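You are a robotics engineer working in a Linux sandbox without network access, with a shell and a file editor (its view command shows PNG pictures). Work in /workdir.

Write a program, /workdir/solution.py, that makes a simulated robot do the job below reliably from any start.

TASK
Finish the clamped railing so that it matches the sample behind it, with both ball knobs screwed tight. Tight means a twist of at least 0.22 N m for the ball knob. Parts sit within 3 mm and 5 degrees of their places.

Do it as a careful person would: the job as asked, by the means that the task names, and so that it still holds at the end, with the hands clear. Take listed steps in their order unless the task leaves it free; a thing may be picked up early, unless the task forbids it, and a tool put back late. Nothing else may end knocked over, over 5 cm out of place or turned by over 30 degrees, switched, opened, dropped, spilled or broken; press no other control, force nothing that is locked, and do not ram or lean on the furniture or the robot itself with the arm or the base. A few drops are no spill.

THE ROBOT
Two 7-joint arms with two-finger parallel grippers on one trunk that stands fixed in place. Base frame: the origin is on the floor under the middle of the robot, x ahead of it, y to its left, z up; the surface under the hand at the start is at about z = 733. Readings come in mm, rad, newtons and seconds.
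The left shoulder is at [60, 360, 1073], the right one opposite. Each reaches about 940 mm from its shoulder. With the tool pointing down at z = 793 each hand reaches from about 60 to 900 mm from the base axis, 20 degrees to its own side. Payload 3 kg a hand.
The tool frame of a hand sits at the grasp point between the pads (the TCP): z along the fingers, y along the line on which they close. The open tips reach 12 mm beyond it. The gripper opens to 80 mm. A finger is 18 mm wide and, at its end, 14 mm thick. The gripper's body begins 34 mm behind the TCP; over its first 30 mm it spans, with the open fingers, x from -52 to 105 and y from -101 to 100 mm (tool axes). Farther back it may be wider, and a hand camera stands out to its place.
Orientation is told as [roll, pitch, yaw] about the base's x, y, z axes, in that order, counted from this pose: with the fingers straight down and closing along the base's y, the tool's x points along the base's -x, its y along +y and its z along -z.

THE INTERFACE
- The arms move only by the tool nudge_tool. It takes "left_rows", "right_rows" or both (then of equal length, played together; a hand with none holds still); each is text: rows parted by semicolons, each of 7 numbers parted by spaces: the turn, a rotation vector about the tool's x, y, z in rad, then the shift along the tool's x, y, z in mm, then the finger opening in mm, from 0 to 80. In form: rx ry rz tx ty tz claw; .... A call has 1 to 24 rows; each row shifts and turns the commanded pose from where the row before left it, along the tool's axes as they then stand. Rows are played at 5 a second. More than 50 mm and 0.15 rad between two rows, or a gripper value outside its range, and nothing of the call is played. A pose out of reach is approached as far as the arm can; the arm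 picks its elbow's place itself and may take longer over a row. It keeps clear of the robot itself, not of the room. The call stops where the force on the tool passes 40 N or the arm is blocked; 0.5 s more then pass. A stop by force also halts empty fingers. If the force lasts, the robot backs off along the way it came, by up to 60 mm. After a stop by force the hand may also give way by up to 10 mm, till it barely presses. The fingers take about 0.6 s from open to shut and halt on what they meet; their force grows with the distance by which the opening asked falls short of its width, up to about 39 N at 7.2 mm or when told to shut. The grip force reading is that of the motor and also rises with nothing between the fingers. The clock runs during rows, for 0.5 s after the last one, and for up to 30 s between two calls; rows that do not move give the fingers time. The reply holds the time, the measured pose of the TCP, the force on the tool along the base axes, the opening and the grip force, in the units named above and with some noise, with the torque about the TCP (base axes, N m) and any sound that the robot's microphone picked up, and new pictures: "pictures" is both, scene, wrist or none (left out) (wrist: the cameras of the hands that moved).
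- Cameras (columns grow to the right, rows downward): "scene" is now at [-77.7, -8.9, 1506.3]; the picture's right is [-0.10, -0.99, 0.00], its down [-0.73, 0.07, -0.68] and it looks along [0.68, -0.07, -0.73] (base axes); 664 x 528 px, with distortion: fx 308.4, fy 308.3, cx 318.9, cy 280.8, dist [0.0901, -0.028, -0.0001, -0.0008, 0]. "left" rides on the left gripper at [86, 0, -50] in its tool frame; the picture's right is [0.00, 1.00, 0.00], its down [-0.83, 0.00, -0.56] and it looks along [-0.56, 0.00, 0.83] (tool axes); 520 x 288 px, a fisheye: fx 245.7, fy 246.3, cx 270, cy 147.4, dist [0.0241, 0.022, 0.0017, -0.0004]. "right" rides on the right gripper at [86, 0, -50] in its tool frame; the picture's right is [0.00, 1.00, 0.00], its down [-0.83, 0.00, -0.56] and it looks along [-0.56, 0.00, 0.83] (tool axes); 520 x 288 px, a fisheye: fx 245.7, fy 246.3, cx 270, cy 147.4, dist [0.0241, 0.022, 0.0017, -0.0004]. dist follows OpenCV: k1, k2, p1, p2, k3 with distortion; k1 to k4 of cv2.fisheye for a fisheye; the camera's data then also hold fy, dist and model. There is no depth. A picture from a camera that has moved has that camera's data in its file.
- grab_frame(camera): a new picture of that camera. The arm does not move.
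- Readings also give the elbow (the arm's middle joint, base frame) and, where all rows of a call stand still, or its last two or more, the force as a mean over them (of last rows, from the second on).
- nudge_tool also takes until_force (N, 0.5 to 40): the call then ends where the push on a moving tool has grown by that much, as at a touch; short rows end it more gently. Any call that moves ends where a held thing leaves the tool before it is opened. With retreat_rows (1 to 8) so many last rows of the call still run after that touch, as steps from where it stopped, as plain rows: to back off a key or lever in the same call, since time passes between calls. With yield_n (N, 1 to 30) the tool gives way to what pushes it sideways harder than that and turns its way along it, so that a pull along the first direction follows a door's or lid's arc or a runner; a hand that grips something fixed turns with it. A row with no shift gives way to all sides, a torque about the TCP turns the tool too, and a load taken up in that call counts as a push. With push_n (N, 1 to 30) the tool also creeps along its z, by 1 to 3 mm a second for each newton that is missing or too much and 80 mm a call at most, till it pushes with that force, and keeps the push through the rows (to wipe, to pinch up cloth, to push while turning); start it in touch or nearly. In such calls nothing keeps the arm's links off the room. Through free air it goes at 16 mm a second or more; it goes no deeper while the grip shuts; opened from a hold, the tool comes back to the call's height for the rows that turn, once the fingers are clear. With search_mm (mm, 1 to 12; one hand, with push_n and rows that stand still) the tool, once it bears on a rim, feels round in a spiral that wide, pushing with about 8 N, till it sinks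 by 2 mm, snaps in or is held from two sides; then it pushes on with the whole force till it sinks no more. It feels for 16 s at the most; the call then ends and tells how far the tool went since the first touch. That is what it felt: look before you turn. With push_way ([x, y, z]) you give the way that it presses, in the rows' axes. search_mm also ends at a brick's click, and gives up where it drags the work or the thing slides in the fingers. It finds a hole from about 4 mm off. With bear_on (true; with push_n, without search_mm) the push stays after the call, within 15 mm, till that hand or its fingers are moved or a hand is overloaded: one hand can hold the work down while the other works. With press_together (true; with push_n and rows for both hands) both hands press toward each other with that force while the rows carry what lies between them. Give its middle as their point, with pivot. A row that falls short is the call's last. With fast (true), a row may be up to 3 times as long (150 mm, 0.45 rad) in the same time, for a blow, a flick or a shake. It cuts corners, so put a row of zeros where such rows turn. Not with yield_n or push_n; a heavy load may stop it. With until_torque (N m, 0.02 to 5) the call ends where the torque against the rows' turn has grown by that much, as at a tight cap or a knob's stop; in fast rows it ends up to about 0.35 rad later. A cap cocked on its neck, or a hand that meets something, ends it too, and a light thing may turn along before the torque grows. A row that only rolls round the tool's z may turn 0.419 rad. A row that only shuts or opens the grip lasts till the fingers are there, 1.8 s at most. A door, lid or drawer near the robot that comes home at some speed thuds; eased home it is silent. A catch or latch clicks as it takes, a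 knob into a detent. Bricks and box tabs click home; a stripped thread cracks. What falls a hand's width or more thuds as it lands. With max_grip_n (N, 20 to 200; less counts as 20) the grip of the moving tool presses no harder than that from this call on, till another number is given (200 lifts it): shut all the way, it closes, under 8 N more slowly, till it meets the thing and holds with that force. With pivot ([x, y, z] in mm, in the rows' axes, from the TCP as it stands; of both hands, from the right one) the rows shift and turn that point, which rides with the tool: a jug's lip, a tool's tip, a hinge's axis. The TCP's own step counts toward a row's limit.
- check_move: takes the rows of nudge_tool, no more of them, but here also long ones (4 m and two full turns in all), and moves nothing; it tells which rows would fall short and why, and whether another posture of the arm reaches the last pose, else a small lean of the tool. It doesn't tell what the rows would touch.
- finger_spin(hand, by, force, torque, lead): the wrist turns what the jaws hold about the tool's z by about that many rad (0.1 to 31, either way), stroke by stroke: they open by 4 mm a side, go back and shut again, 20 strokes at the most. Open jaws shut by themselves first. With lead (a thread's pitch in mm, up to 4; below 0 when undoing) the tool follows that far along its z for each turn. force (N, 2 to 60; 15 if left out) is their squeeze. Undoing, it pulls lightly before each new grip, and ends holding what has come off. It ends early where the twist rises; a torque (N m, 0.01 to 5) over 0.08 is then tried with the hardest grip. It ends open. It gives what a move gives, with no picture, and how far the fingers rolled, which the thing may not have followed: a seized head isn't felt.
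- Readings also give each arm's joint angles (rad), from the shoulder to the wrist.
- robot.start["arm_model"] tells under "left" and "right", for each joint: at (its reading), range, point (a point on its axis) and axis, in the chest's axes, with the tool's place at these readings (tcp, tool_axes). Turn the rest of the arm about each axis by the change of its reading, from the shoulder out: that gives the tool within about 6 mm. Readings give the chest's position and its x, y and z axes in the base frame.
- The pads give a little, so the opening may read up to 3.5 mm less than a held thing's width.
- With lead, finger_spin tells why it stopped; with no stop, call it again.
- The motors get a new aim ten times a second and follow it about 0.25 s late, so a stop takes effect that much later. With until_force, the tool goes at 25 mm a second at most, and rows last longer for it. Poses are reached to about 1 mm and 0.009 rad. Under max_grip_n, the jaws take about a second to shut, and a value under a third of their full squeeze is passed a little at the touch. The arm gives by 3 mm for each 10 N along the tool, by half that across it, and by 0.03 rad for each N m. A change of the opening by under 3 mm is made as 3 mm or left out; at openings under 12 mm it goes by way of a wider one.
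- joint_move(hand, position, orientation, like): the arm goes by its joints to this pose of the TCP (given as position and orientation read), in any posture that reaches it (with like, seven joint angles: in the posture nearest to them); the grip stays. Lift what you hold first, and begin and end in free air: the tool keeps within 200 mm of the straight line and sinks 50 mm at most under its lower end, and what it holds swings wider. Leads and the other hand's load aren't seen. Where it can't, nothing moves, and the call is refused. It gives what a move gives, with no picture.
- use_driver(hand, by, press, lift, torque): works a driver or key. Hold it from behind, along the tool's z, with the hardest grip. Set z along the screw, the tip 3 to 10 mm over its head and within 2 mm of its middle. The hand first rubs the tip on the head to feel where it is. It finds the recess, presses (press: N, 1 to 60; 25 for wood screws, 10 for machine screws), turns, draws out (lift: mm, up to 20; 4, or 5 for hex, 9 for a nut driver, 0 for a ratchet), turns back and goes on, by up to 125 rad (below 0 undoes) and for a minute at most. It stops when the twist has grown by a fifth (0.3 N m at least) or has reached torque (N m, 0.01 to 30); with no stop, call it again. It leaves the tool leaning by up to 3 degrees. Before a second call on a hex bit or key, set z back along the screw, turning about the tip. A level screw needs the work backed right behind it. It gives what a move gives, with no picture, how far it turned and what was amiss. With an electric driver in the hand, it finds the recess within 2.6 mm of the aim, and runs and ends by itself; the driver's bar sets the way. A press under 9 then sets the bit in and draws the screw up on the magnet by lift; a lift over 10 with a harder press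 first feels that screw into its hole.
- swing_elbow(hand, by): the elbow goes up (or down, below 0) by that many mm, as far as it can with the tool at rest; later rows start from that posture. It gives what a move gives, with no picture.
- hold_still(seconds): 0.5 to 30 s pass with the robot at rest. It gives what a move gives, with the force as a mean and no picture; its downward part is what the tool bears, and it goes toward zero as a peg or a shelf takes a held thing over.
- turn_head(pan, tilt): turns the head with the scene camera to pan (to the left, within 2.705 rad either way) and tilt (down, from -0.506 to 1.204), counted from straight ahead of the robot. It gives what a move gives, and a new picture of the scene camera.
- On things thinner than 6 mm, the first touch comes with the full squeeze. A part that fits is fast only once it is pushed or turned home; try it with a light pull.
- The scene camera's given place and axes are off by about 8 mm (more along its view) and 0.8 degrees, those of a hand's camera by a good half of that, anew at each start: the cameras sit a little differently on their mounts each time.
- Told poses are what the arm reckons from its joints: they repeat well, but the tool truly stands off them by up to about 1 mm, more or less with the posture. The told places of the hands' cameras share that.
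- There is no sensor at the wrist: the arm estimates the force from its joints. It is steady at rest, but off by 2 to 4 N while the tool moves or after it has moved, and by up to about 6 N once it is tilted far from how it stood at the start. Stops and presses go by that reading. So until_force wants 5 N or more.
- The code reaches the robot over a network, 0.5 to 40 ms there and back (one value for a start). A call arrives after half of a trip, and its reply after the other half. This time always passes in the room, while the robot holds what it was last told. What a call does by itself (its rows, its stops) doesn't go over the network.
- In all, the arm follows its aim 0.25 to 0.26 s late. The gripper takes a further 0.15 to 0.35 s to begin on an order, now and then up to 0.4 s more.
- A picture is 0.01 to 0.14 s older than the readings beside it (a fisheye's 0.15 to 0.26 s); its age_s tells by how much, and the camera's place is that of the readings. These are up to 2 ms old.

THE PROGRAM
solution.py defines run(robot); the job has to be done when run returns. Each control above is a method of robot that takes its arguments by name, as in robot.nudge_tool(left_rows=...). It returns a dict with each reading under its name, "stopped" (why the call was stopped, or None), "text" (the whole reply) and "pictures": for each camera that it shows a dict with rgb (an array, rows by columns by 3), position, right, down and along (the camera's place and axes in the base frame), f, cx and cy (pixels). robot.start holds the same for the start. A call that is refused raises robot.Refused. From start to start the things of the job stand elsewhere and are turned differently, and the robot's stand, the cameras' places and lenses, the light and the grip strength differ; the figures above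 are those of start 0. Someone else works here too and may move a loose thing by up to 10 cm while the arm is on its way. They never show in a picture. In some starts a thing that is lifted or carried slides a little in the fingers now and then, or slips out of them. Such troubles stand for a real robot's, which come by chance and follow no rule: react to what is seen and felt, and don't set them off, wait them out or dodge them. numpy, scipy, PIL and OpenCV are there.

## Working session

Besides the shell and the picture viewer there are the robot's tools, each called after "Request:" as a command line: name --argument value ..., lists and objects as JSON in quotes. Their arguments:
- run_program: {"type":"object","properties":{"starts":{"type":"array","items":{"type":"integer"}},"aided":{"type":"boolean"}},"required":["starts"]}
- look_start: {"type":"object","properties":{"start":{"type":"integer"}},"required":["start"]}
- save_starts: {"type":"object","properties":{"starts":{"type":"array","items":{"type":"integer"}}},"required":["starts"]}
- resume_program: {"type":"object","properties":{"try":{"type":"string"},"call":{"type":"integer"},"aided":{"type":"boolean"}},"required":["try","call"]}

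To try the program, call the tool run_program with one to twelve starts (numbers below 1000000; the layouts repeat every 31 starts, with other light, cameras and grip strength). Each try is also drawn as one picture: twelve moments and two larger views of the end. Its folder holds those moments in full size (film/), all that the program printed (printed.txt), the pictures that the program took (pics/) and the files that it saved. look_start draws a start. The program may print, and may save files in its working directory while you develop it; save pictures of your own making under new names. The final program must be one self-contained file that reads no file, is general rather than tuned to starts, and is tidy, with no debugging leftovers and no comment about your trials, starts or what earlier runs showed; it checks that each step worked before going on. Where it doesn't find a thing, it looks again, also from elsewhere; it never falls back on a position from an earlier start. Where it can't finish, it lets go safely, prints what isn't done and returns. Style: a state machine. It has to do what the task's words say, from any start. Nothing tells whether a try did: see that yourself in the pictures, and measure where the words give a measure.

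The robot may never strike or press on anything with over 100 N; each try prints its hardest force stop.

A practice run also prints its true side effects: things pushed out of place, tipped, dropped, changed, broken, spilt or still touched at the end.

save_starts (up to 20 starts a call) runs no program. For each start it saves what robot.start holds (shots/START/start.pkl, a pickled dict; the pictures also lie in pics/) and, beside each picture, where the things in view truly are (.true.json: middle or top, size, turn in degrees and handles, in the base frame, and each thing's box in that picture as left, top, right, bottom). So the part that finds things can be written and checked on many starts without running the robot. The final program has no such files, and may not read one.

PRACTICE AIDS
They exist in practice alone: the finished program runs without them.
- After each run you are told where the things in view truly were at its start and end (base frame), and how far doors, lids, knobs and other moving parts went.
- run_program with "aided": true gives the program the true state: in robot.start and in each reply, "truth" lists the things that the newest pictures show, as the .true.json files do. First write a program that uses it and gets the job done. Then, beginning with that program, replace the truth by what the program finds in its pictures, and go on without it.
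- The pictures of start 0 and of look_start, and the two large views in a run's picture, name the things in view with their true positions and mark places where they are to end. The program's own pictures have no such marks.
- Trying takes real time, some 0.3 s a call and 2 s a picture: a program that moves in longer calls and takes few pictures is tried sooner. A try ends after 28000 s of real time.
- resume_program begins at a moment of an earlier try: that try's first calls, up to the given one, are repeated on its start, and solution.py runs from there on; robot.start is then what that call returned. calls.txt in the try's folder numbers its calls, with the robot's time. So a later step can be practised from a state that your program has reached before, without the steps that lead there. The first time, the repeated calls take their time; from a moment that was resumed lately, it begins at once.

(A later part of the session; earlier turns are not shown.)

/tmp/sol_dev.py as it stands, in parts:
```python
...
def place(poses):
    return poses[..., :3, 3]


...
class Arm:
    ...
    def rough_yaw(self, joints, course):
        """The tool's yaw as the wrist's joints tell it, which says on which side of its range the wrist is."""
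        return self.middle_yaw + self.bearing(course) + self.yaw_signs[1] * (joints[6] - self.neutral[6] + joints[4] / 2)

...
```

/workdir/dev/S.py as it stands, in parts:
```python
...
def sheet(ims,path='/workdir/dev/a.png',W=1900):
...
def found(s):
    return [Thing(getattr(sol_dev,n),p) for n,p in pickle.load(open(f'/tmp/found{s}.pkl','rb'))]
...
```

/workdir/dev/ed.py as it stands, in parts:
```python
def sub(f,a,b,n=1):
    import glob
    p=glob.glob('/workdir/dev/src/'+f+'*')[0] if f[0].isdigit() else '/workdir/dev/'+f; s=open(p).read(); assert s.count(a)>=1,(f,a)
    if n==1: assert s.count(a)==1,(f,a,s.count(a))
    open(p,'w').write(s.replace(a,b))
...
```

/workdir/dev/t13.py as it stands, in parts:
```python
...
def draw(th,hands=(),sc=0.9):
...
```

```bash
cd /workdir/dev/src; cat 10_*.py
```

```text
# ---------------------------------------------------------------- the job, as a state machine

class Job:
    """Each state does a step, checks it and returns the next state; a Setback leads to recover."""
    MOST_SETBACKS, MOST_STEPS, MOST_VAIN_SURVEYS = 30, 70, 3
    HOVER = 12.0
    PECKS = np.array([(0, 0), (0, 0), (3.5, 0), (-3.5, 0), (0, 3.5), (0, -3.5)])
    TIGHT_TWIST, THREAD_PITCH = 0.35, 1.25

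    def __init__(self, robot):
        self.rig = Rig(robot)
        self.scene, self.planner = Scene(self.rig), Planner(self.rig.arms)
        self.tactics = Tactics(self.scene, self.planner)
        self.step = self.held = self.helper = None
        self.setbacks = self.steps_taken = self.vain_surveys = 0

    # ------------------------------------------------------------ looking

    def study(self):
        """Finds the frame, calibrates the cameras on it, reads the sample and finds the parts."""
        self.scene.park()
        self.scene.locate()
        views = self.scene.table_views(close_ups=True)
        self.scene.calibrate(views)
        self.scene.read_pattern(views)
        self.scene.take_stock(views)
        return self.survey if self.scene.missing() else self.choose

    def survey(self):
        """Looks over the table again, and from other distances as long as a part is missing."""
        self.scene.park()
        views = []
        for distance in (330, 240, 440):
            views += self.scene.table_views(distance=distance)
            self.scene.take_stock(views)
            if not self.scene.missing():
                break
        return self.choose

    def choose(self):
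        scene, rig = self.scene, self.rig
        scene.park()
        self.step = self.helper = None
        self.steps_taken += 1
        if self.steps_taken > self.MOST_STEPS:
            return self.give_up
        view = rig.look("scene")
        if not self.vain_surveys and any(scene.gone(thing, [view]) for thing in scene.loose + scene.fitted()):
            self.vain_surveys += 1
            return self.survey
        for seat in scene.seats:
            if seat.shape is KNOB and seat.part and not seat.tight:
                return self.return_to_knob
        if not scene.open_seats():
            return self.inspect
        terrain = scene.terrain()
        for step in self.tactics.steps():
            if self.feasible(step, terrain):
                self.step, self.vain_surveys = step, 0
                return self.pick if step.stroke is None else self.shove
        self.vain_surveys += 1
        return self.survey if self.vain_surveys <= self.MOST_VAIN_SURVEYS else self.give_up

    def feasible(self, step, terrain):
        stops = approach_stops(step.hold.tool)
        if step.stroke is not None:
            stops += approach_stops(shifted(step.hold.tool, step.stroke))[::-1]
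        return self.rig.reaches(step.hold.hand, stops, terrain, opening=step.hold.opening)

    # ------------------------------------------------------------ taking hold

    def home_in(self):
        """Brings the hand to just over its hold, correcting it by two pictures; gives the hold's tool pose."""
        scene, rig, part, hold = self.scene, self.rig, self.step.part, self.step.hold
        hand, tool, planned = hold.hand, hold.tool, part.pose
        if not rig.travel(hand, approach_stops(tool)[0], scene.terrain(), opening=hold.opening):
            raise Setback(f"there is no way to the {part.shape.name}")
        views = []
        for options in ({"until_force": 15}, {}):
            views.append(rig.look(hand))
            near_by = [other for other in scene.loose if np.linalg.norm(place(other.pose) - place(tool)) < 250]
            if not scene.refit(part, views) or any(scene.gone(other, views[-1:]) for other in near_by):
                raise Setback(f"the {part.shape.name}, or a thing beside it, is no longer where it was")
            if apart(part.shape, part.pose, planned) > 8:
                return None
            tool = aligning(part.shape, planned, part.pose) @ hold.tool
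            if rig.glide(hand, approach_stops(tool)[1], **options):
                raise Setback(f"the hand met something over the {part.shape.name}")
        return tool

    def pick(self):
        rig, part, hold = self.rig, self.step.part, self.step.hold
        hand, tool = hold.hand, self.home_in()
        if tool is None:
            return self.choose
        self.planner.failed.append(tool)
        if rig.glide(hand, tool, until_force=10) and rig.miss(hand, tool) > 4:
            raise Setback(f"the fingers met something beside the {part.shape.name}")
        rig.grip(hand, *np.arange(hold.opening, hold.grip.width, -5), 0)
        if not rig.holding(hand):
            raise Setback(f"the fingers shut beside the {part.shape.name}")
        self.scene.loose.remove(part)
        self.held = inverse(hold.tool) @ hold.part_pose
        high, near, _ = approach_stops(rig.aims[hand])
        stopped = rig.glide(hand, near, until_force=20) or rig.glide(hand, high)
        if stopped:
            raise Setback(f"the {part.shape.name} did not come up: {stopped}")
        self.measure([rig.look(hand)])
        self.planner.failed.pop()
        return self.carry

    def shove(self):
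        """Presses on a baluster with shut fingertips and moves them: it slides lengthwise and rolls crosswise."""
        scene, rig, step, part = self.scene, self.rig, self.step, self.step.part
        hand, tool = step.hold.hand, self.home_in()
        if tool is None:
            return self.choose
        self.planner.failed.append(tool)
        rig.glide(hand, shifted(tool, 5 * UP), until_force=15)
        if not rig.glide(hand, shifted(tool, -7 * UP), (1.5, 0.05), until_force=8) or rig.miss(hand, tool) > 5:
            raise Setback(f"the fingertips did not find the top of the {part.shape.name}")
        start = rig.aims[hand]
        rig.glide(hand, shifted(start, step.stroke), (4, 0.05), until_force=18)
        share = np.linalg.norm(place(rig.aims[hand]) - place(start)) / np.linalg.norm(step.stroke)
        rig.glide(hand, shifted(rig.aims[hand], 8 * UP), (2, 0.05))
        rig.glide(hand, shifted(rig.aims[hand], 85 * UP))
        before, part.pose = part.pose, shifted(part.pose, share * step.shift)
        if not scene.refit(part, [rig.look(hand)], (20, 13, 8, 5, 3, 2), 0.2):
            raise Setback(f"the {part.shape.name} did not follow the fingertips")
        if apart(part.shape, part.pose, before) > 3:
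            self.planner.failed.pop()
        return self.choose

    def measure(self, views):
        """Finds how the held part lies in the hand, also after it has slid or swung; False if the views don't tell."""
        part, hand = self.step.part, self.step.hold.hand
        self.check_held()
        tool, others = views[0].told @ inverse(self.rig.mounts[hand]), self.scene.things()

        def fitted(swing, slide):
            guess = tool @ pose(rotation=turn([0, swing, 0])) @ self.held @ pose(slide * np.eye(3)[2 * part.shape.round])
            prior = grip_prior(tool, guess, 1.5, 0.015 if part.shape is KNOB else 0.05)
            return fit_shape(part.shape, guess, views, others, prior, (8, 5, 3, 2))

        best = fitted(0, 0)
        for slide, swing in itertools.product((0, -10, 10), (0, -0.2, 0.2, -0.45, 0.45, -0.8, 0.8, -1.2, 1.2, -1.6, 1.6)):
            if best.support < 0.72 and (swing or slide):
                fit = fitted(swing, slide)
                best = fit if fit.support > max(0.6, best.support + 0.1) and fit.count > 1.2 * best.count else best
        if best.support > 0.55:
            self.held = inverse(tool) @ best.pose
        part.pose = tool @ self.held
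        return best.support > 0.55

    def check_held(self):
        if not self.rig.holding(self.step.hold.hand):
            raise Setback(f"the {self.step.part.shape.name} has left the fingers")

    # ------------------------------------------------------------ putting down

    def grip_in_use(self):
        width = self.rig.width(self.step.hold.hand) + 1
        return replace(self.step.hold.grip, tool=inverse(self.held), width=width, merit=0)

    def carry(self):
        """Takes the part over its seat; if it has none or cannot get there, over a free spot of the table."""
        rig, step, terrain = self.rig, self.step, self.scene.terrain()
        hand, shape, grip = step.hold.hand, step.part.shape, self.grip_in_use()
        load = carried(self.held, shape.cloud)

        def goes_to(goal, lift, tries):
            for hold in self.planner.holds(shape, goal, terrain, [grip], [hand], tries):
                over = shifted(hold.tool, lift * UP)
                if rig.reaches(hand, [over, hold.tool], terrain, load):
                    step.hold = replace(hold, grip=step.hold.grip)
                    return rig.travel(hand, over, terrain, load)
            return False

        if step.seat and goes_to(self.scene.frame @ step.seat.local, step.seat.entry + self.HOVER, 12):
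            return self.fit
        step.seat = None
        stations = self.planner.way_stations(step.part, [replace(step.hold, grip=grip)], self.tactics.next_fits(step.part),
                                             self.scene.frame, self.tactics.finished_terrain(step.part))
        for _, spot in stations:
            if goes_to(spot, 30, 2):
                return self.lay_down
        raise Setback(f"there is no place for the {shape.name}")

    def straighten(self, goal, lift):
        """Moves the hand so that the part hangs lift mm over a pose; gives how far it was off."""
        rig, part, hand = self.rig, self.step.part, self.step.hold.hand
        over = shifted(goal, lift * UP)
        change, off = aligning(part.shape, part.pose, over), apart(part.shape, part.pose, over)
        aim = change @ rig.aims[hand]
        if not self.scene.terrain().room(carried(shifted(aim, -lift * UP), BODY_CLOUD)):
            raise Setback(f"the {part.shape.name} lies too far askew in the fingers")
        if off > 0.5 and rig.glide(hand, aim):
            raise Setback(f"the {part.shape.name} met something")
        part.pose = rig.tool(hand) @ self.held
        return off

    def lower(self, height, force):
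        """Lowers the part till it bears; gives how far it then is over a height."""
        rig, part, hand = self.rig, self.step.part, self.step.hold.hand
        rig.glide(hand, shifted(rig.aims[hand], (height - 3 - part.pose[2, 3]) * UP), (5, 0.05), until_force=force)
        self.check_held()
        part.pose = rig.tool(hand) @ self.held
        return part.pose[2, 3] - height

    def let_go(self):
        rig, hand = self.rig, self.step.hold.hand
        rig.grip(hand, rig.width(hand) + 4, max(self.step.hold.opening, rig.width(hand) + 7))
        self.held = None
        high, near, _ = approach_stops(rig.aims[hand])
        if rig.glide(hand, near, until_force=15) or rig.glide(hand, high):
            raise Setback("the hand caught on something as it left")

    def lay_down(self):
        scene, rig, part, hold = self.scene, self.rig, self.step.part, self.step.hold
        self.measure([rig.look(hold.hand)])
        self.straighten(hold.part_pose, 30)
        if self.lower(hold.part_pose[2, 3], 8) > 12:
            raise Setback(f"something is in the way under the {part.shape.name}")
        self.let_go()
        part.pose, part.laid = hold.part_pose, True
        scene.loose.append(part)
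        if not scene.refit(part, [rig.look(hold.hand)]):
            raise Setback(f"the {part.shape.name} did not stay where it was laid")
        return self.choose

    # ------------------------------------------------------------ fitting

    def close_views(self):
        """Pictures of the part in work by the working hand and, where it finds a place to look from, the other."""
        scene, rig, part, hand = self.scene, self.rig, self.step.part, self.step.hold.hand
        views, tool = [rig.look(hand)], rig.tool(hand)
        if self.helper:
            views.append(rig.look(self.helper))
        elif view := scene.side_view(other_hand(hand), part, hand_boxes(tool, 40), tool[:3, 1]):
            self.helper = other_hand(hand)
            views.append(view)
        return scene.anchor(views, None if part in scene.fitted() else part)

    def fit(self):
        """Lines the part up over its seat by sight and lowers it; tries again, and beside, if it stays high."""
        rig, part, seat, hand = self.rig, self.step.part, self.step.seat, self.step.hold.hand
        lift, across = seat.entry + self.HOVER, unit(rig.aims[hand][:3, 1] * [1, 1, 0])
        for peck in self.PECKS @ np.array([np.cross(across, UP), across]):
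            goal = shifted(self.step.hold.part_pose, peck)
            for _ in range(3):
                part.pose = rig.tool(hand) @ self.held
                seen = self.measure(self.close_views())
                if self.straighten(goal, lift) < 5 or not seen:
                    break
            above = self.lower(goal[2, 3], 15 if part.shape is RAIL else 10)
            if part.shape is KNOB and 8.5 < above < 15:
                rig.play(hand, [], push_n=10, search_mm=5)
                above += (rig.tool(hand) @ self.held)[2, 3] - part.pose[2, 3]
            if above < (9 if part.shape is KNOB else 3):
                return self.screw if part.shape is KNOB else self.release
            rig.glide(hand, shifted(rig.aims[hand], (lift - above) * UP), until_force=20)
        raise Setback(f"the {part.shape.name} does not go into its place")

    def confirm(self):
        """Checks by sight that the part sits in its seat."""
        part = self.step.part
        fit = fit_shape(part.shape, part.pose, self.close_views(), self.scene.things(part), near_prior(part.pose, 2, 0.02), (8, 5, 3, 2))
        if fit.support < 0.55 or apart(part.shape, fit.pose, part.pose) > 4:
            raise Setback(f"the {part.shape.name} does not sit in its place")

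    def release(self):
        part, seat = self.step.part, self.step.seat
        self.let_go()
        seat.part, part.pose = part, self.scene.frame @ seat.local
        self.confirm()
        return self.choose

    def screw(self):
        """Turns the knob down its stud till the twist has twice reached the mark."""
        rig, part, seat, hand = self.rig, self.step.part, self.step.seat, self.step.hold.hand
        seat.part, part.pose, self.held = part, self.scene.frame @ seat.local, None
        marks = 0
        for _ in range(10):
            reply = rig.call("finger_spin", hand=hand, by=14, force=15, torque=self.TIGHT_TWIST, lead=self.THREAD_PITCH)
            rig.settle_aim(hand, rig.tool(hand))
            rig.openings[hand] = rig.width(hand)
            marks = marks + 1 if "torque asked" in (reply["stopped"] or "") else 0
            if marks == 2:
                break
        self.let_go()
        self.confirm()
        if marks < 2:
            raise Setback("the ball knob does not come tight")
        seat.tight = True
        return self.choose

    def return_to_knob(self):
        """Takes a hand back to a knob that is on its stud but not known to be tight."""
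        scene, rig = self.scene, self.rig
        seat = next(seat for seat in scene.seats if seat.shape is KNOB and seat.part and not seat.tight)
        for hold in self.planner.holds(KNOB, seat.part.pose, scene.terrain(seat.part), fitting_grips(seat)):
            if rig.reaches(hold.hand, approach_stops(hold.tool), scene.terrain()):
                self.step = Step(seat.part, hold, seat)
                high, _, tool = approach_stops(hold.tool)
                rig.travel(hold.hand, high, scene.terrain(), opening=hold.opening)
                if rig.glide(hold.hand, tool, until_force=10):
                    raise Setback("the fingers met something beside the ball knob")
                return self.screw
        raise Setback("there is no way back to the ball knob")

    # ------------------------------------------------------------ ending

    def inspect(self):
        print("The railing is finished and both ball knobs are tight.")
        return None

    def recover(self, setback):
        """Backs the hand off; lays down what it still holds, or lets go of it as low as it can."""
        print(f"Setback: {setback}.")
        self.setbacks += 1
        if not self.scene.seats:
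            return self.study if self.setbacks < 3 else self.give_up
        return self.back_off

    def back_off(self):
        rig, step = self.rig, self.step
        if step:
            hand = step.hold.hand
            if self.held is not None and rig.holding(hand):
                step.part.troubles += 1
                if step.part.troubles < 3:
                    rig.glide(hand, shifted(rig.aims[hand], 40 * UP), until_force=20)
                    if self.helper:
                        rig.park(self.helper, self.scene.terrain())
                    step.seat = self.helper = None
                    self.measure([rig.look(hand)])
                    return self.carry
                rig.glide(hand, shifted(rig.aims[hand], -400 * UP), until_force=8)
            self.step = self.held = None
            rig.grip(hand, max(rig.width(hand) + 10, 30))
            high, near, _ = approach_stops(rig.aims[hand])
            rig.glide(hand, near, until_force=20) or rig.glide(hand, high, until_force=20)
        return self.survey if self.setbacks < self.MOST_SETBACKS else self.give_up

    def give_up(self):
        seats = self.scene.seats
        left = [f"a {seat.shape.name} is not in its place" for seat in seats if not seat.part]
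        left += ["a ball knob is not tight" for seat in seats if seat.shape is KNOB and seat.part and not seat.tight]
        print("Not done: " + ("; ".join(left) if seats else "the frame and the sample were not made out") + ".")
        try:
            self.scene.park()
        except Setback as setback:
            print(f"The hands are not both clear: {setback}.")
        return None


def run(robot):
    job = Job(robot)
    state = job.study
    while state:
        try:
            state = state()
        except Setback as setback:
            state = job.recover(setback)
```

```bash
cd /workdir/dev; cat tail_log.py; cat S.py; cat t18.py; cat ed.py; cat lg.sh sb.sh build.py
```

```text
import pickle as _pk, time as _tm
np.set_printoptions(suppress=True,linewidth=200,precision=1)
_LOG=[]; _V=[]; _J={}
def _log(*a):
    t=_J['job'].rig.readings.get('time_s',0) if 'job' in _J else 0
    with open('log.txt','a') as f: f.write(f"[{t:.0f}s c{_J.get('calls',0)}] "+' '.join(str(x) for x in a)+'\n')
def _gs(h): return f"{h.hand[0]}({h.grip.along},{np.degrees(h.grip.pitch):.0f},t{np.degrees(np.arcsin(h.tool[2,1])):.0f})o{h.opening:.0f}s{h.score:.1f}"
_NAMES={FRAME:'FRAME',SAMPLE:'SAMPLE',VASE:'VASE',BOBBIN:'BOBBIN',KNOB:'KNOB',RAIL:'RAIL',LONG_RACK:'LONG_RACK',SHORT_RACK:'SHORT_RACK'}
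_call=Rig.call
def _call2(self,control,**a):
    _J['calls']=_J.get('calls',0)+1
    r=_call(self,control,**a)
    if r.get('stopped') or control=='finger_spin' or r.get('sound') or r.get('sounds'):
        h=a.get('hand') or ('left' if 'left_rows' in a else 'right')
        _log('   ',control,h,{k:v for k,v in a.items() if 'rows' not in k and k!='hand'},'->',r.get('stopped'),np.array(r[h+'_position']),'F',np.array(r[h+'_contact_force']),'w',r[h+'_gripper_width'],r.get('fingers rolled',''),r.get('sound',''),r.get('sounds',''))
    return r
Rig.call=_call2
_view=Rig.view
def _view2(self,name,picture):
    v=_view(self,name,picture); v.index=len(_V)
    _V.append((name,{k:x for k,x in picture.items() if k!='rgb'},cv2.imencode('.png',np.asarray(picture['rgb']))[1],v.told,v.robot_boxes)); return v
Rig.view=_view2
_FITS=[]
_fit=fit_shape
def fit_shape(shape,guess,views,boxes,prior,*a,**k):
    f=_fit(shape,guess,views,boxes,prior,*a,**k)
    import sys; who=sys._getframe(1).f_code.co_name
    if who in('refit','fitted','confirm','anchor','calibrate'):
        _FITS.append((_NAMES[shape],guess,f.pose,[v.index for v in views],[(_NAMES[t.shape],t.pose) for t in boxes]))
        _log(f'      fit#{len(_FITS)-1}',who,_NAMES[shape],[v.index for v in views],f'sup {f.support:.2f} n {f.count} err {f.error:.1f} moved',place(f.pose)-place(guess),f'{apart(shape,f.pose,guess):.1f}')
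    return f
_gone=Scene.gone
def _gone2(self,thing,views):
    g=_gone(self,thing,views)
    if g: _FITS.append((_NAMES[thing.shape],thing.pose,thing.pose,[v.index for v in views],[(_NAMES[t.shape],t.pose) for t in self.things(thing)])); _log(f'      GONE fit#{len(_FITS)-1}',thing.shape.name,place(thing.pose),[v.index for v in views])
    return g
Scene.gone=_gone2
_glide=Rig.glide
def _glide2(self,hand,goal,*a,**k):
    import sys; r=_glide(self,hand,goal,*a,**k)
    if sys._getframe(1).f_code.co_name=='shove': _log('      glide',place(goal),'at',place(self.tool(hand)),'F',self.force(hand))
    return r
Rig.glide=_glide2
_lower=Job.lower
def _lower2(self,*a):
    r=_lower(self,*a); _log('    lower ->',round(r,1)); return r
Job.lower=_lower2
def run(robot):
    job=_J['job']=Job(robot); state=job.study; states=[]
    try:
        while state:
            n=state.__name__; st=job.step; t0=_tm.process_time()
            _log(n.upper(),*((st.part.shape.name,place(st.part.pose),_gs(st.hold),'seat' if st.seat else '',st.stroke if st.stroke is not None else '') if st and n in('pick','shove','fit','lay_down') else ()))
            sc=job.scene; states.append((n,_J.get('calls',0),sc.frame,[(_NAMES[t.shape],t.pose) for t in sc.fixtures],[(_NAMES[t.shape],t.pose,t.laid) for t in sc.loose],[(s.part is not None,s.tight) for s in sc.seats],{k:x for k,x in job.rig.readings.items() if k not in('pictures','text')}))
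            try: state=state()
            except Setback as e: _log('SETBACK',e); state=job.recover(e)
            if _tm.process_time()-t0>15: _log(f'    cpu {_tm.process_time()-t0:.0f}')
    finally:
        _pk.dump({'views':_V,'fits':_FITS,'states':states,'cams':{n:(c.white,c.offset) for n,c in job.rig.cameras.items()},'start':robot.start},open('dump.pkl','wb'))
import sys,pickle,json,time,glob; sys.path.insert(0,'/workdir/dev')
import build
import os
open(f'/tmp/sol_dev{os.getpid()}','w').write(build.source()); os.replace(f'/tmp/sol_dev{os.getpid()}','/tmp/sol_dev.py'); sys.dont_write_bytecode=True; sys.path.insert(0,'/tmp')
from sol_dev import *
import sol_dev
np.set_printoptions(suppress=True,linewidth=200,precision=2)
NOBOX=solids([])
def overlay(view,items,boxes=(),sc=3,crop=None,reach=2.5):
    im=np.clip(view.rgb*150,0,255); im=(255*(im/255)**0.75).astype(np.uint8)[...,::-1]
    im=cv2.resize(im,None,fx=sc,fy=sc,interpolation=cv2.INTER_CUBIC); allp=[]
    for shape,at in items:
        e=find_edges(view,shape,at,boxes,reach)
        if not len(e.points): continue
        px=view.project(carried(at,e.points))[0]; allp.append(px)
        for p,t,w,d in zip(px,e.targets,e.weights,e.due):
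            cv2.circle(im,tuple(((p+.5)*sc).astype(int)),1,(0,255,0) if w>.3 else (0,0,255) if d else (255,128,0),-1)
            if w>.3: cv2.line(im,tuple(((p+.5)*sc).astype(int)),tuple(((t+.5)*sc).astype(int)),(0,255,255),1)
    if crop is not None and allp:
        p=np.concatenate(allp); a=np.maximum(p.min(0)-crop,0)*sc; b=(p.max(0)+crop)*sc; im=im[int(a[1]):int(b[1]),int(a[0]):int(b[0])]
    return im[::-1,::-1].copy() if view.fisheye else im
def sheet(ims,path='/workdir/dev/a.png',W=1900):
    rows=[];cur=[];w=0
    for i in ims:
        if cur and w+i.shape[1]>W: rows.append(cur);cur=[];w=0
        cur.append(i); w+=i.shape[1]+4
    rows.append(cur); out=[]
    for r in rows:
        H=max(i.shape[0] for i in r); x=np.hstack([cv2.copyMakeBorder(i,0,H-i.shape[0]+4,0,4,0) for i in r]); out.append(x)
    Wm=max(o.shape[1] for o in out); cv2.imwrite(path,np.vstack([cv2.copyMakeBorder(o,0,0,0,Wm-o.shape[1],0) for o in out]))
def true_thing(t):
    n=t['name']; c=np.array(t['centre'],float); yaw=np.radians(t['yaw']); tilt=np.radians(t['tilt'])
    if n=='top rail': return Thing(RAIL,pose(c,yawed(yaw)))
    R=yawed(yaw)@turn([tilt,0,0])
    if n.startswith('ball'): return Thing(KNOB,pose(c+4*R[:,2],R))
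    return Thing(VASE if n.startswith('brown') else BOBBIN,pose(c,R))
def start(s): return pickle.load(open(f'/workdir/shots/{s}/start.pkl','rb'))
def arms_of(st):
    chest=pose(st['chest position'],np.array(st['chest axes']).T)
    return {h:Arm(st['arm_model'][h],chest) for h in HANDS}
def truth(s):
    d={}
    for c in('scene','left','right'):
        for t in json.load(open(f'/workdir/shots/{s}/pics/000_{c}.true.json'))['things']: d[tuple(t['centre'])]=t
    ts=list(d.values()); te=sorted([x['centre'] for x in ts if x['name'].startswith('teal')])
    x0,y0=te[0][0]+30,te[0][1]+310
    F=pose([x0,y0,769],yawed(np.pi/2))
    parts=[true_thing(t) for t in ts if t['name'].split()[0] in('brown','teal','top','ball')]
    fixed=[Thing(FRAME,F),Thing(LONG_RACK,pose([x0,y0+310,743])),Thing(SHORT_RACK,pose([x0+5,y0-310,743])),Thing(SAMPLE,pose([x0+260,y0,827],yawed(np.pi/2)))]
    return F,parts,fixed
def load_views(s):
    f=sorted(glob.glob(f'/workdir/runs/*_start{s}/views.pkl'))[-1]; d=pickle.load(open(f,'rb'))
    class R: start=d['start']
    rig=Rig(R); out=[]
    for t,n,p,b,r in d['views']: rig.readings.update(r); out.append((t,n,rig.view(n,p),r))
    return rig,out
def found(s):
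    return [Thing(getattr(sol_dev,n),p) for n,p in pickle.load(open(f'/tmp/found{s}.pkl','rb'))]
def gs(h): return f"{h.hand[0]}({h.grip.along},{np.degrees(h.grip.pitch):.0f},t{np.degrees(np.arcsin(h.tool[2,1])):.0f})o{h.opening:.0f}s{h.score:.1f}"
def with_sample(th):
    sm=[t for t in th if t.shape is SAMPLE]
    if sm and not any(t.shape is VASE and np.linalg.norm(place(t.pose)-place(sm[0].pose))<200 and upright(t.pose) and t.pose[2,3]>880 for t in th):
        th=th+[Thing(sh,sm[0].pose@pose([x,0,75])) for x,sh in zip(SLOT_X,[VASE,BOBBIN,VASE,BOBBIN,VASE])]
    return th
def things_of(b):
    if isinstance(b,list): return [Thing(getattr(sol_dev,n),p) for n,p in b]
    P,H=b; out=[]; i=0
    while i<len(H):
        if np.allclose(H[i],VASE.halves[0],atol=.3):
            sh=VASE if H[i+2,2]>25 else BOBBIN; n=8 if sh is VASE else 9
        else:
            sh=next(sh for sh in(FRAME,SAMPLE,KNOB,RAIL,LONG_RACK,SHORT_RACK) if len(H)-i>=len(sh.halves) and np.allclose(H[i:i+len(sh.halves)],sh.halves,atol=1)); n=len(sh.halves)
        out.append(Thing(sh,P[i]@inverse(sh.middles[0]))); i+=n
    return with_sample(out)
class Dump:
    def __init__(s,run):
        f=sorted(glob.glob(f'/workdir/runs/*{run}/dump.pkl'))[-1]; s.d=pickle.load(open(f,'rb')); s.cams={}
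        for n,(w,o) in s.d['cams'].items(): c=s.cams[n]=Camera(np.ones(6),w); c.adjust(o)
    def view(s,k):
        n,p,png,told,b=s.d['views'][k]; return View(dict(p,rgb=cv2.imdecode(png,1)),told,s.cams[n],b)
    def fit(s,k):
        n,g,p,vs,b=s.d['fits'][k]; b=things_of(b); return getattr(sol_dev,n),g,p,[s.view(i) for i in vs],b
    def show(s,*ks,sc=1.8,crop=None,guess=False):
        ims=[]
        for k in ks:
            sh,g,p,vs,b=s.fit(k); ims+=[overlay(v,[(sh,g if guess else p)],b,sc=sc,crop=crop) for v in vs]
        sheet(ims)
    def job(s,k):
        n,c,F,fx,lo,se,r=s.d['states'][k]; j=Job(type('R',(),{'start':s.d['start']})); j.rig.readings.update(r); j.rig.aims={h:j.rig.tool(h) for h in HANDS}
        sc=j.scene; sc.frame=F; sc.surveyed=True; sc.fixtures=with_sample([Thing(getattr(sol_dev,n),p) for n,p in fx]); sc.loose=[Thing(getattr(sol_dev,n),p,l) for n,p,l in lo]
        sc.seats=railing_seats([(VASE,True),(BOBBIN,True)]*2+[(VASE,True)])
        for seat,(f,t) in zip(sc.seats,se): seat.part=Thing(seat.shape,F@seat.local) if f else None; seat.tight=t
        return j
def offline_job(s):
    j=Job(type('R',(),{'start':start(s)})); th=found(s); sc=j.scene; sc.frame=th[0].pose; sc.surveyed=True
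    sc.fixtures=[t for t in th if t.shape in(FRAME,SAMPLE,LONG_RACK,SHORT_RACK)]; sc.loose=[t for t in th if t not in sc.fixtures]; sc.fixtures=with_sample(sc.fixtures)
    sc.seats=railing_seats([(VASE,True),(BOBBIN,True)]*2+[(VASE,True)]); return j
def teleport(j,h,tool,q=None):
    r=j.rig; q=r.arms[h].solve(tool[None])[0][0] if q is None else q
    r.readings.update({h+'_position':place(tool),h+'_orientation':Rotation.from_matrix(axes(tool)@TOOL_DOWN).as_euler('xyz'),h+'_joint angles':q}); r.aims[h]=tool
# offline dry run of the whole plan (no physics)
from S import *
def dry(s):
    j=offline_job(s); sc,rig=j.scene,j.rig; out=[]; t0=time.time()
    def travel(hand,goal,terrain,load=None,opening=None):
        p=rig.route(hand,goal,terrain,load,opening)
        if p is None: return False
        teleport(j,hand,goal,rig.arms[hand].follow(rig.joints(hand),p)[-1]); return True
    rig.travel=travel
    for it in range(35):
        for h in HANDS: teleport(j,h,rig.rest_pose(h)); rig.readings[h+'_gripper_width']=80
        if not sc.open_seats(): out.append('DONE'); break
        T=sc.terrain(); step=next((st for st in j.tactics.steps() if j.feasible(st,T)),None)
        if step is None: out.append('STUCK'); break
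        j.step=step; h=step.hold; tag=step.part.shape.name[:2]+gs(h)
        if step.stroke is not None: step.part.pose=shifted(step.part.pose,step.shift); out.append(f'SHOVE{step.shift[:2].round()}'+tag); continue
        travel(h.hand,approach_stops(h.tool)[0],T); sc.loose.remove(step.part); j.held=inverse(h.tool)@h.part_pose; rig.readings[h.hand+'_gripper_width']=h.grip.width-1
        want=step.seat
        try: n=j.carry().__name__
        except Setback as e: out.append(tag+'!!'+str(e)); break
        if n=='fit': step.seat.part=step.part; step.part.pose=sc.frame@step.seat.local; out.append((tag if h.score<1 or step.hold.score<0.5 else tag[:3])+(f'>{step.hold.score:.1f}' if step.hold.score<0.5 else '>'))
        else: step.part.pose=step.hold.part_pose; step.part.laid=True; sc.loose.append(step.part); out.append((tag if h.score<1 else tag[:3])+('_NOSEAT' if want else '_'))
    print(s,' '.join(out),f'{time.time()-t0:.0f}s',flush=True)
for s in map(int,sys.argv[1:]): dry(s)
def sub(f,a,b,n=1):
    import glob
    p=glob.glob('/workdir/dev/src/'+f+'*')[0] if f[0].isdigit() else '/workdir/dev/'+f; s=open(p).read(); assert s.count(a)>=1,(f,a)
    if n==1: assert s.count(a)==1,(f,a,s.count(a))
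    open(p,'w').write(s.replace(a,b))
def between(f,a,z,b):
    "replace from a up to (not including) z"
    import glob
    p=glob.glob('/workdir/dev/src/'+f+'*')[0] if f[0].isdigit() else '/workdir/dev/'+f; s=open(p).read(); assert s.count(a)==1,(f,a,s.count(a))
    i=s.index(a); k=s.index(z,i+1) if z else len(s); open(p,'w').write(s[:i]+b+s[k:])
# lg.sh run fromcall tocall
awk -v a=$2 -v b=$3 '{match($0,/c[0-9]+\]/); c=substr($0,RSTART+1,RLENGTH-2)+0; if(c>=a&&c<=b)print}' /workdir/runs/$1/log.txt | sed 's/stopped in row//; s/the force on the tool.*got/FORCE/; s/; the commanded pose is now the measured one//; s/   */ /g; s/nudge_tool //' | cut -c1-${4:-170}
# sb.sh run lines-before : context of each setback
grep -B${2:-4} SETBACK /workdir/runs/$1/log.txt | sed 's/stopped in row//; s/the force on the tool.*got/FORCE/; s/; the commanded pose is now the measured one//; s/   */ /g' | cut -c1-${3:-150}
import glob,sys
def source(dev=None):
    s='\n\n'.join(open(f).read().rstrip('\n')+'\n' for f in sorted(glob.glob('/workdir/dev/src/*.py')))
    for d in dev or []: s+='\n\n'+open(f'/workdir/dev/{d}.py').read()
    return s
if __name__=='__main__':
    s=source(sys.argv[1:]); compile(s,'solution.py','exec'); open('/workdir/solution.py','w').write(s); print(len(s.split('\n')),'lines')
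```

```bash
cd /workdir/dev; cat t13.py; cat t34.py; cat t35.py; ls ../start0 ../shots/25 ../shots/25/pics; ls ../pics | head
```

```text
from S import *
def draw(th,hands=(),sc=0.9):
    F=place(th[0].pose); im=np.full((int(620*sc),int(700*sc),3),255,np.uint8)
    def px(p): return np.stack([(F[1]+480-p[...,1])*sc,(F[0]+390-p[...,0])*sc],-1).astype(np.int32)
    for t in th:
        for pc in t.shape.pieces:
            c=carried(t.pose,pc.corners); col=(0,0,200) if c[:,2].max()>850 else (90,90,90)
            cv2.polylines(im,[cv2.convexHull(px(c))],True,col,1)
    for tool,op in hands:
        for p in px(carried(tool,hand_cloud(op))): cv2.circle(im,tuple(p),1,(0,160,0),-1)
    return im
if __name__=='__main__':
  ims=[]
  for s in map(int,sys.argv[1:]):
    th=found(s); F=th[0].pose; P=Planner(arms_of(start(s))); t0=time.time()
    im=draw(th); cv2.putText(im,f'{s} {place(F)[:2].round()}',(10,20),0,.6,(0,0,0)); ims.append(im)
    for p in th:
        if p.shape is VASE:
            T=Terrain([q for q in th if q is not p]); f=P.holds(p.shape,p.pose,T)
            if f and f[0].ease>2: continue
            poses=spun_level(p.pose)@spins(VASE,p.pose); G=GRIPS[VASE]
            tools=off_table(np.array([poses@g.tool for g in G])); e=np.array([P.ease(t,g.width,T)[0] for t,g in zip(tools,G)]).ravel(); tools=tools.reshape(-1,4,4)
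            k=np.flatnonzero(e>0); line=f'{s} {(place(p.pose)-place(F)).round()} free {len(k)}'
            for h in HANDS:
                if len(k):
                    q,sl=P.arms[h].solve(tools[k]); r=T.room(P.arms[h].links(q)); line+=f' {h}: reach {(sl>.04).sum()} linkroom {sorted(set(r[sl>.04]))}'
            print(line)
  sheet(ims)
from S import *
D=Dump('019_start28')
for k,s in enumerate(D.d['states']):
    if s[1]>395: print(k,s[0],s[1],[(n,place(p).round(1),p[:3,2].round(2)) for n,p,l in s[4]])
n=len(D.d['views']); print(n)
k=[k for k,s in enumerate(D.d['states']) if s[0]=='choose'][-1]; j=D.job(k)
if j.scene.loose:
    p=j.scene.loose[0]; T=j.scene.terrain(p); H=j.planner.picks(p,T); print([gs(h) for h in H]); print(j.tactics.next_fits(p))
    V=[D.view(i) for i in range(n-8,n)]
    sheet([overlay(v,[(KNOB,p.pose)],j.scene.things(p),sc=6,crop=20) for v in V if v.project(place(p.pose))[1]])
# check the sign convention of rough_yaw
from S import *
A=arms_of(start(0)); rng=np.random.default_rng(0)
for h,arm in A.items():
    n=3000; side=np.sign(arm.shoulder[1])
    C=np.stack([rng.uniform(380,850,n),side*rng.uniform(-100,600,n),rng.uniform(760,1050,n),rng.uniform(-.7,.7,n),rng.uniform(-.7,.7,n),rng.uniform(-4,4,n)],1)
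    T=arm.poses(C); q,sl=arm.solve(T); C=arm.course(T); ok=sl>.04; C,q=C[ok],q[ok]
    y=(C[:,5]-arm.middle_yaw-arm.bearing(C))*arm.yaw_signs[1]
    X=np.stack([q[:,6]-arm.neutral[6],q[:,4],q[:,2]],1); k=np.linalg.lstsq(X,y,rcond=None)[0]
    print(h,ok.mean(),k,np.percentile(abs(X@k-y),[50,99,100]),np.percentile([abs(arm.rough_yaw(a,c)-c[5]) for a,c in zip(q,C)],[50,99,100]))
../shots/25:
pics
start.pkl

../shots/25/pics:
000_left.json
000_left.png
000_left.true.json
000_right.json
000_right.png
000_right.true.json
000_scene.json
000_scene.png
000_scene.true.json

../start0:
pics
```

```bash
cd /workdir/dev; export OMP_NUM_THREADS=1 OPENBLAS_NUM_THREADS=1
python3 - <<'E'
from ed import *
sub('05',"joints[4] / 2)","joints[4])")
E
python3 t35.py
cat > t36.py <<'E'
from S import *
from t13 import draw
ims=[]
for s in map(int,sys.argv[1:]):
    th=found(s); im=draw(th,sc=1.2); cv2.putText(im,f'{s} {place(th[0].pose)[:2].round()}',(10,20),0,.6,(0,0,0)); ims.append(im)
sheet(ims)
E
python3 t36.py 1 8 25 27
```

```text
left 0.7156666666666667 [1.   0.93 0.09] [0.04 0.3  0.47] [0.04 0.32 0.51]
right 0.71 [1.   0.94 0.09] [0.04 0.3  0.61] [0.05 0.33 0.66]
```

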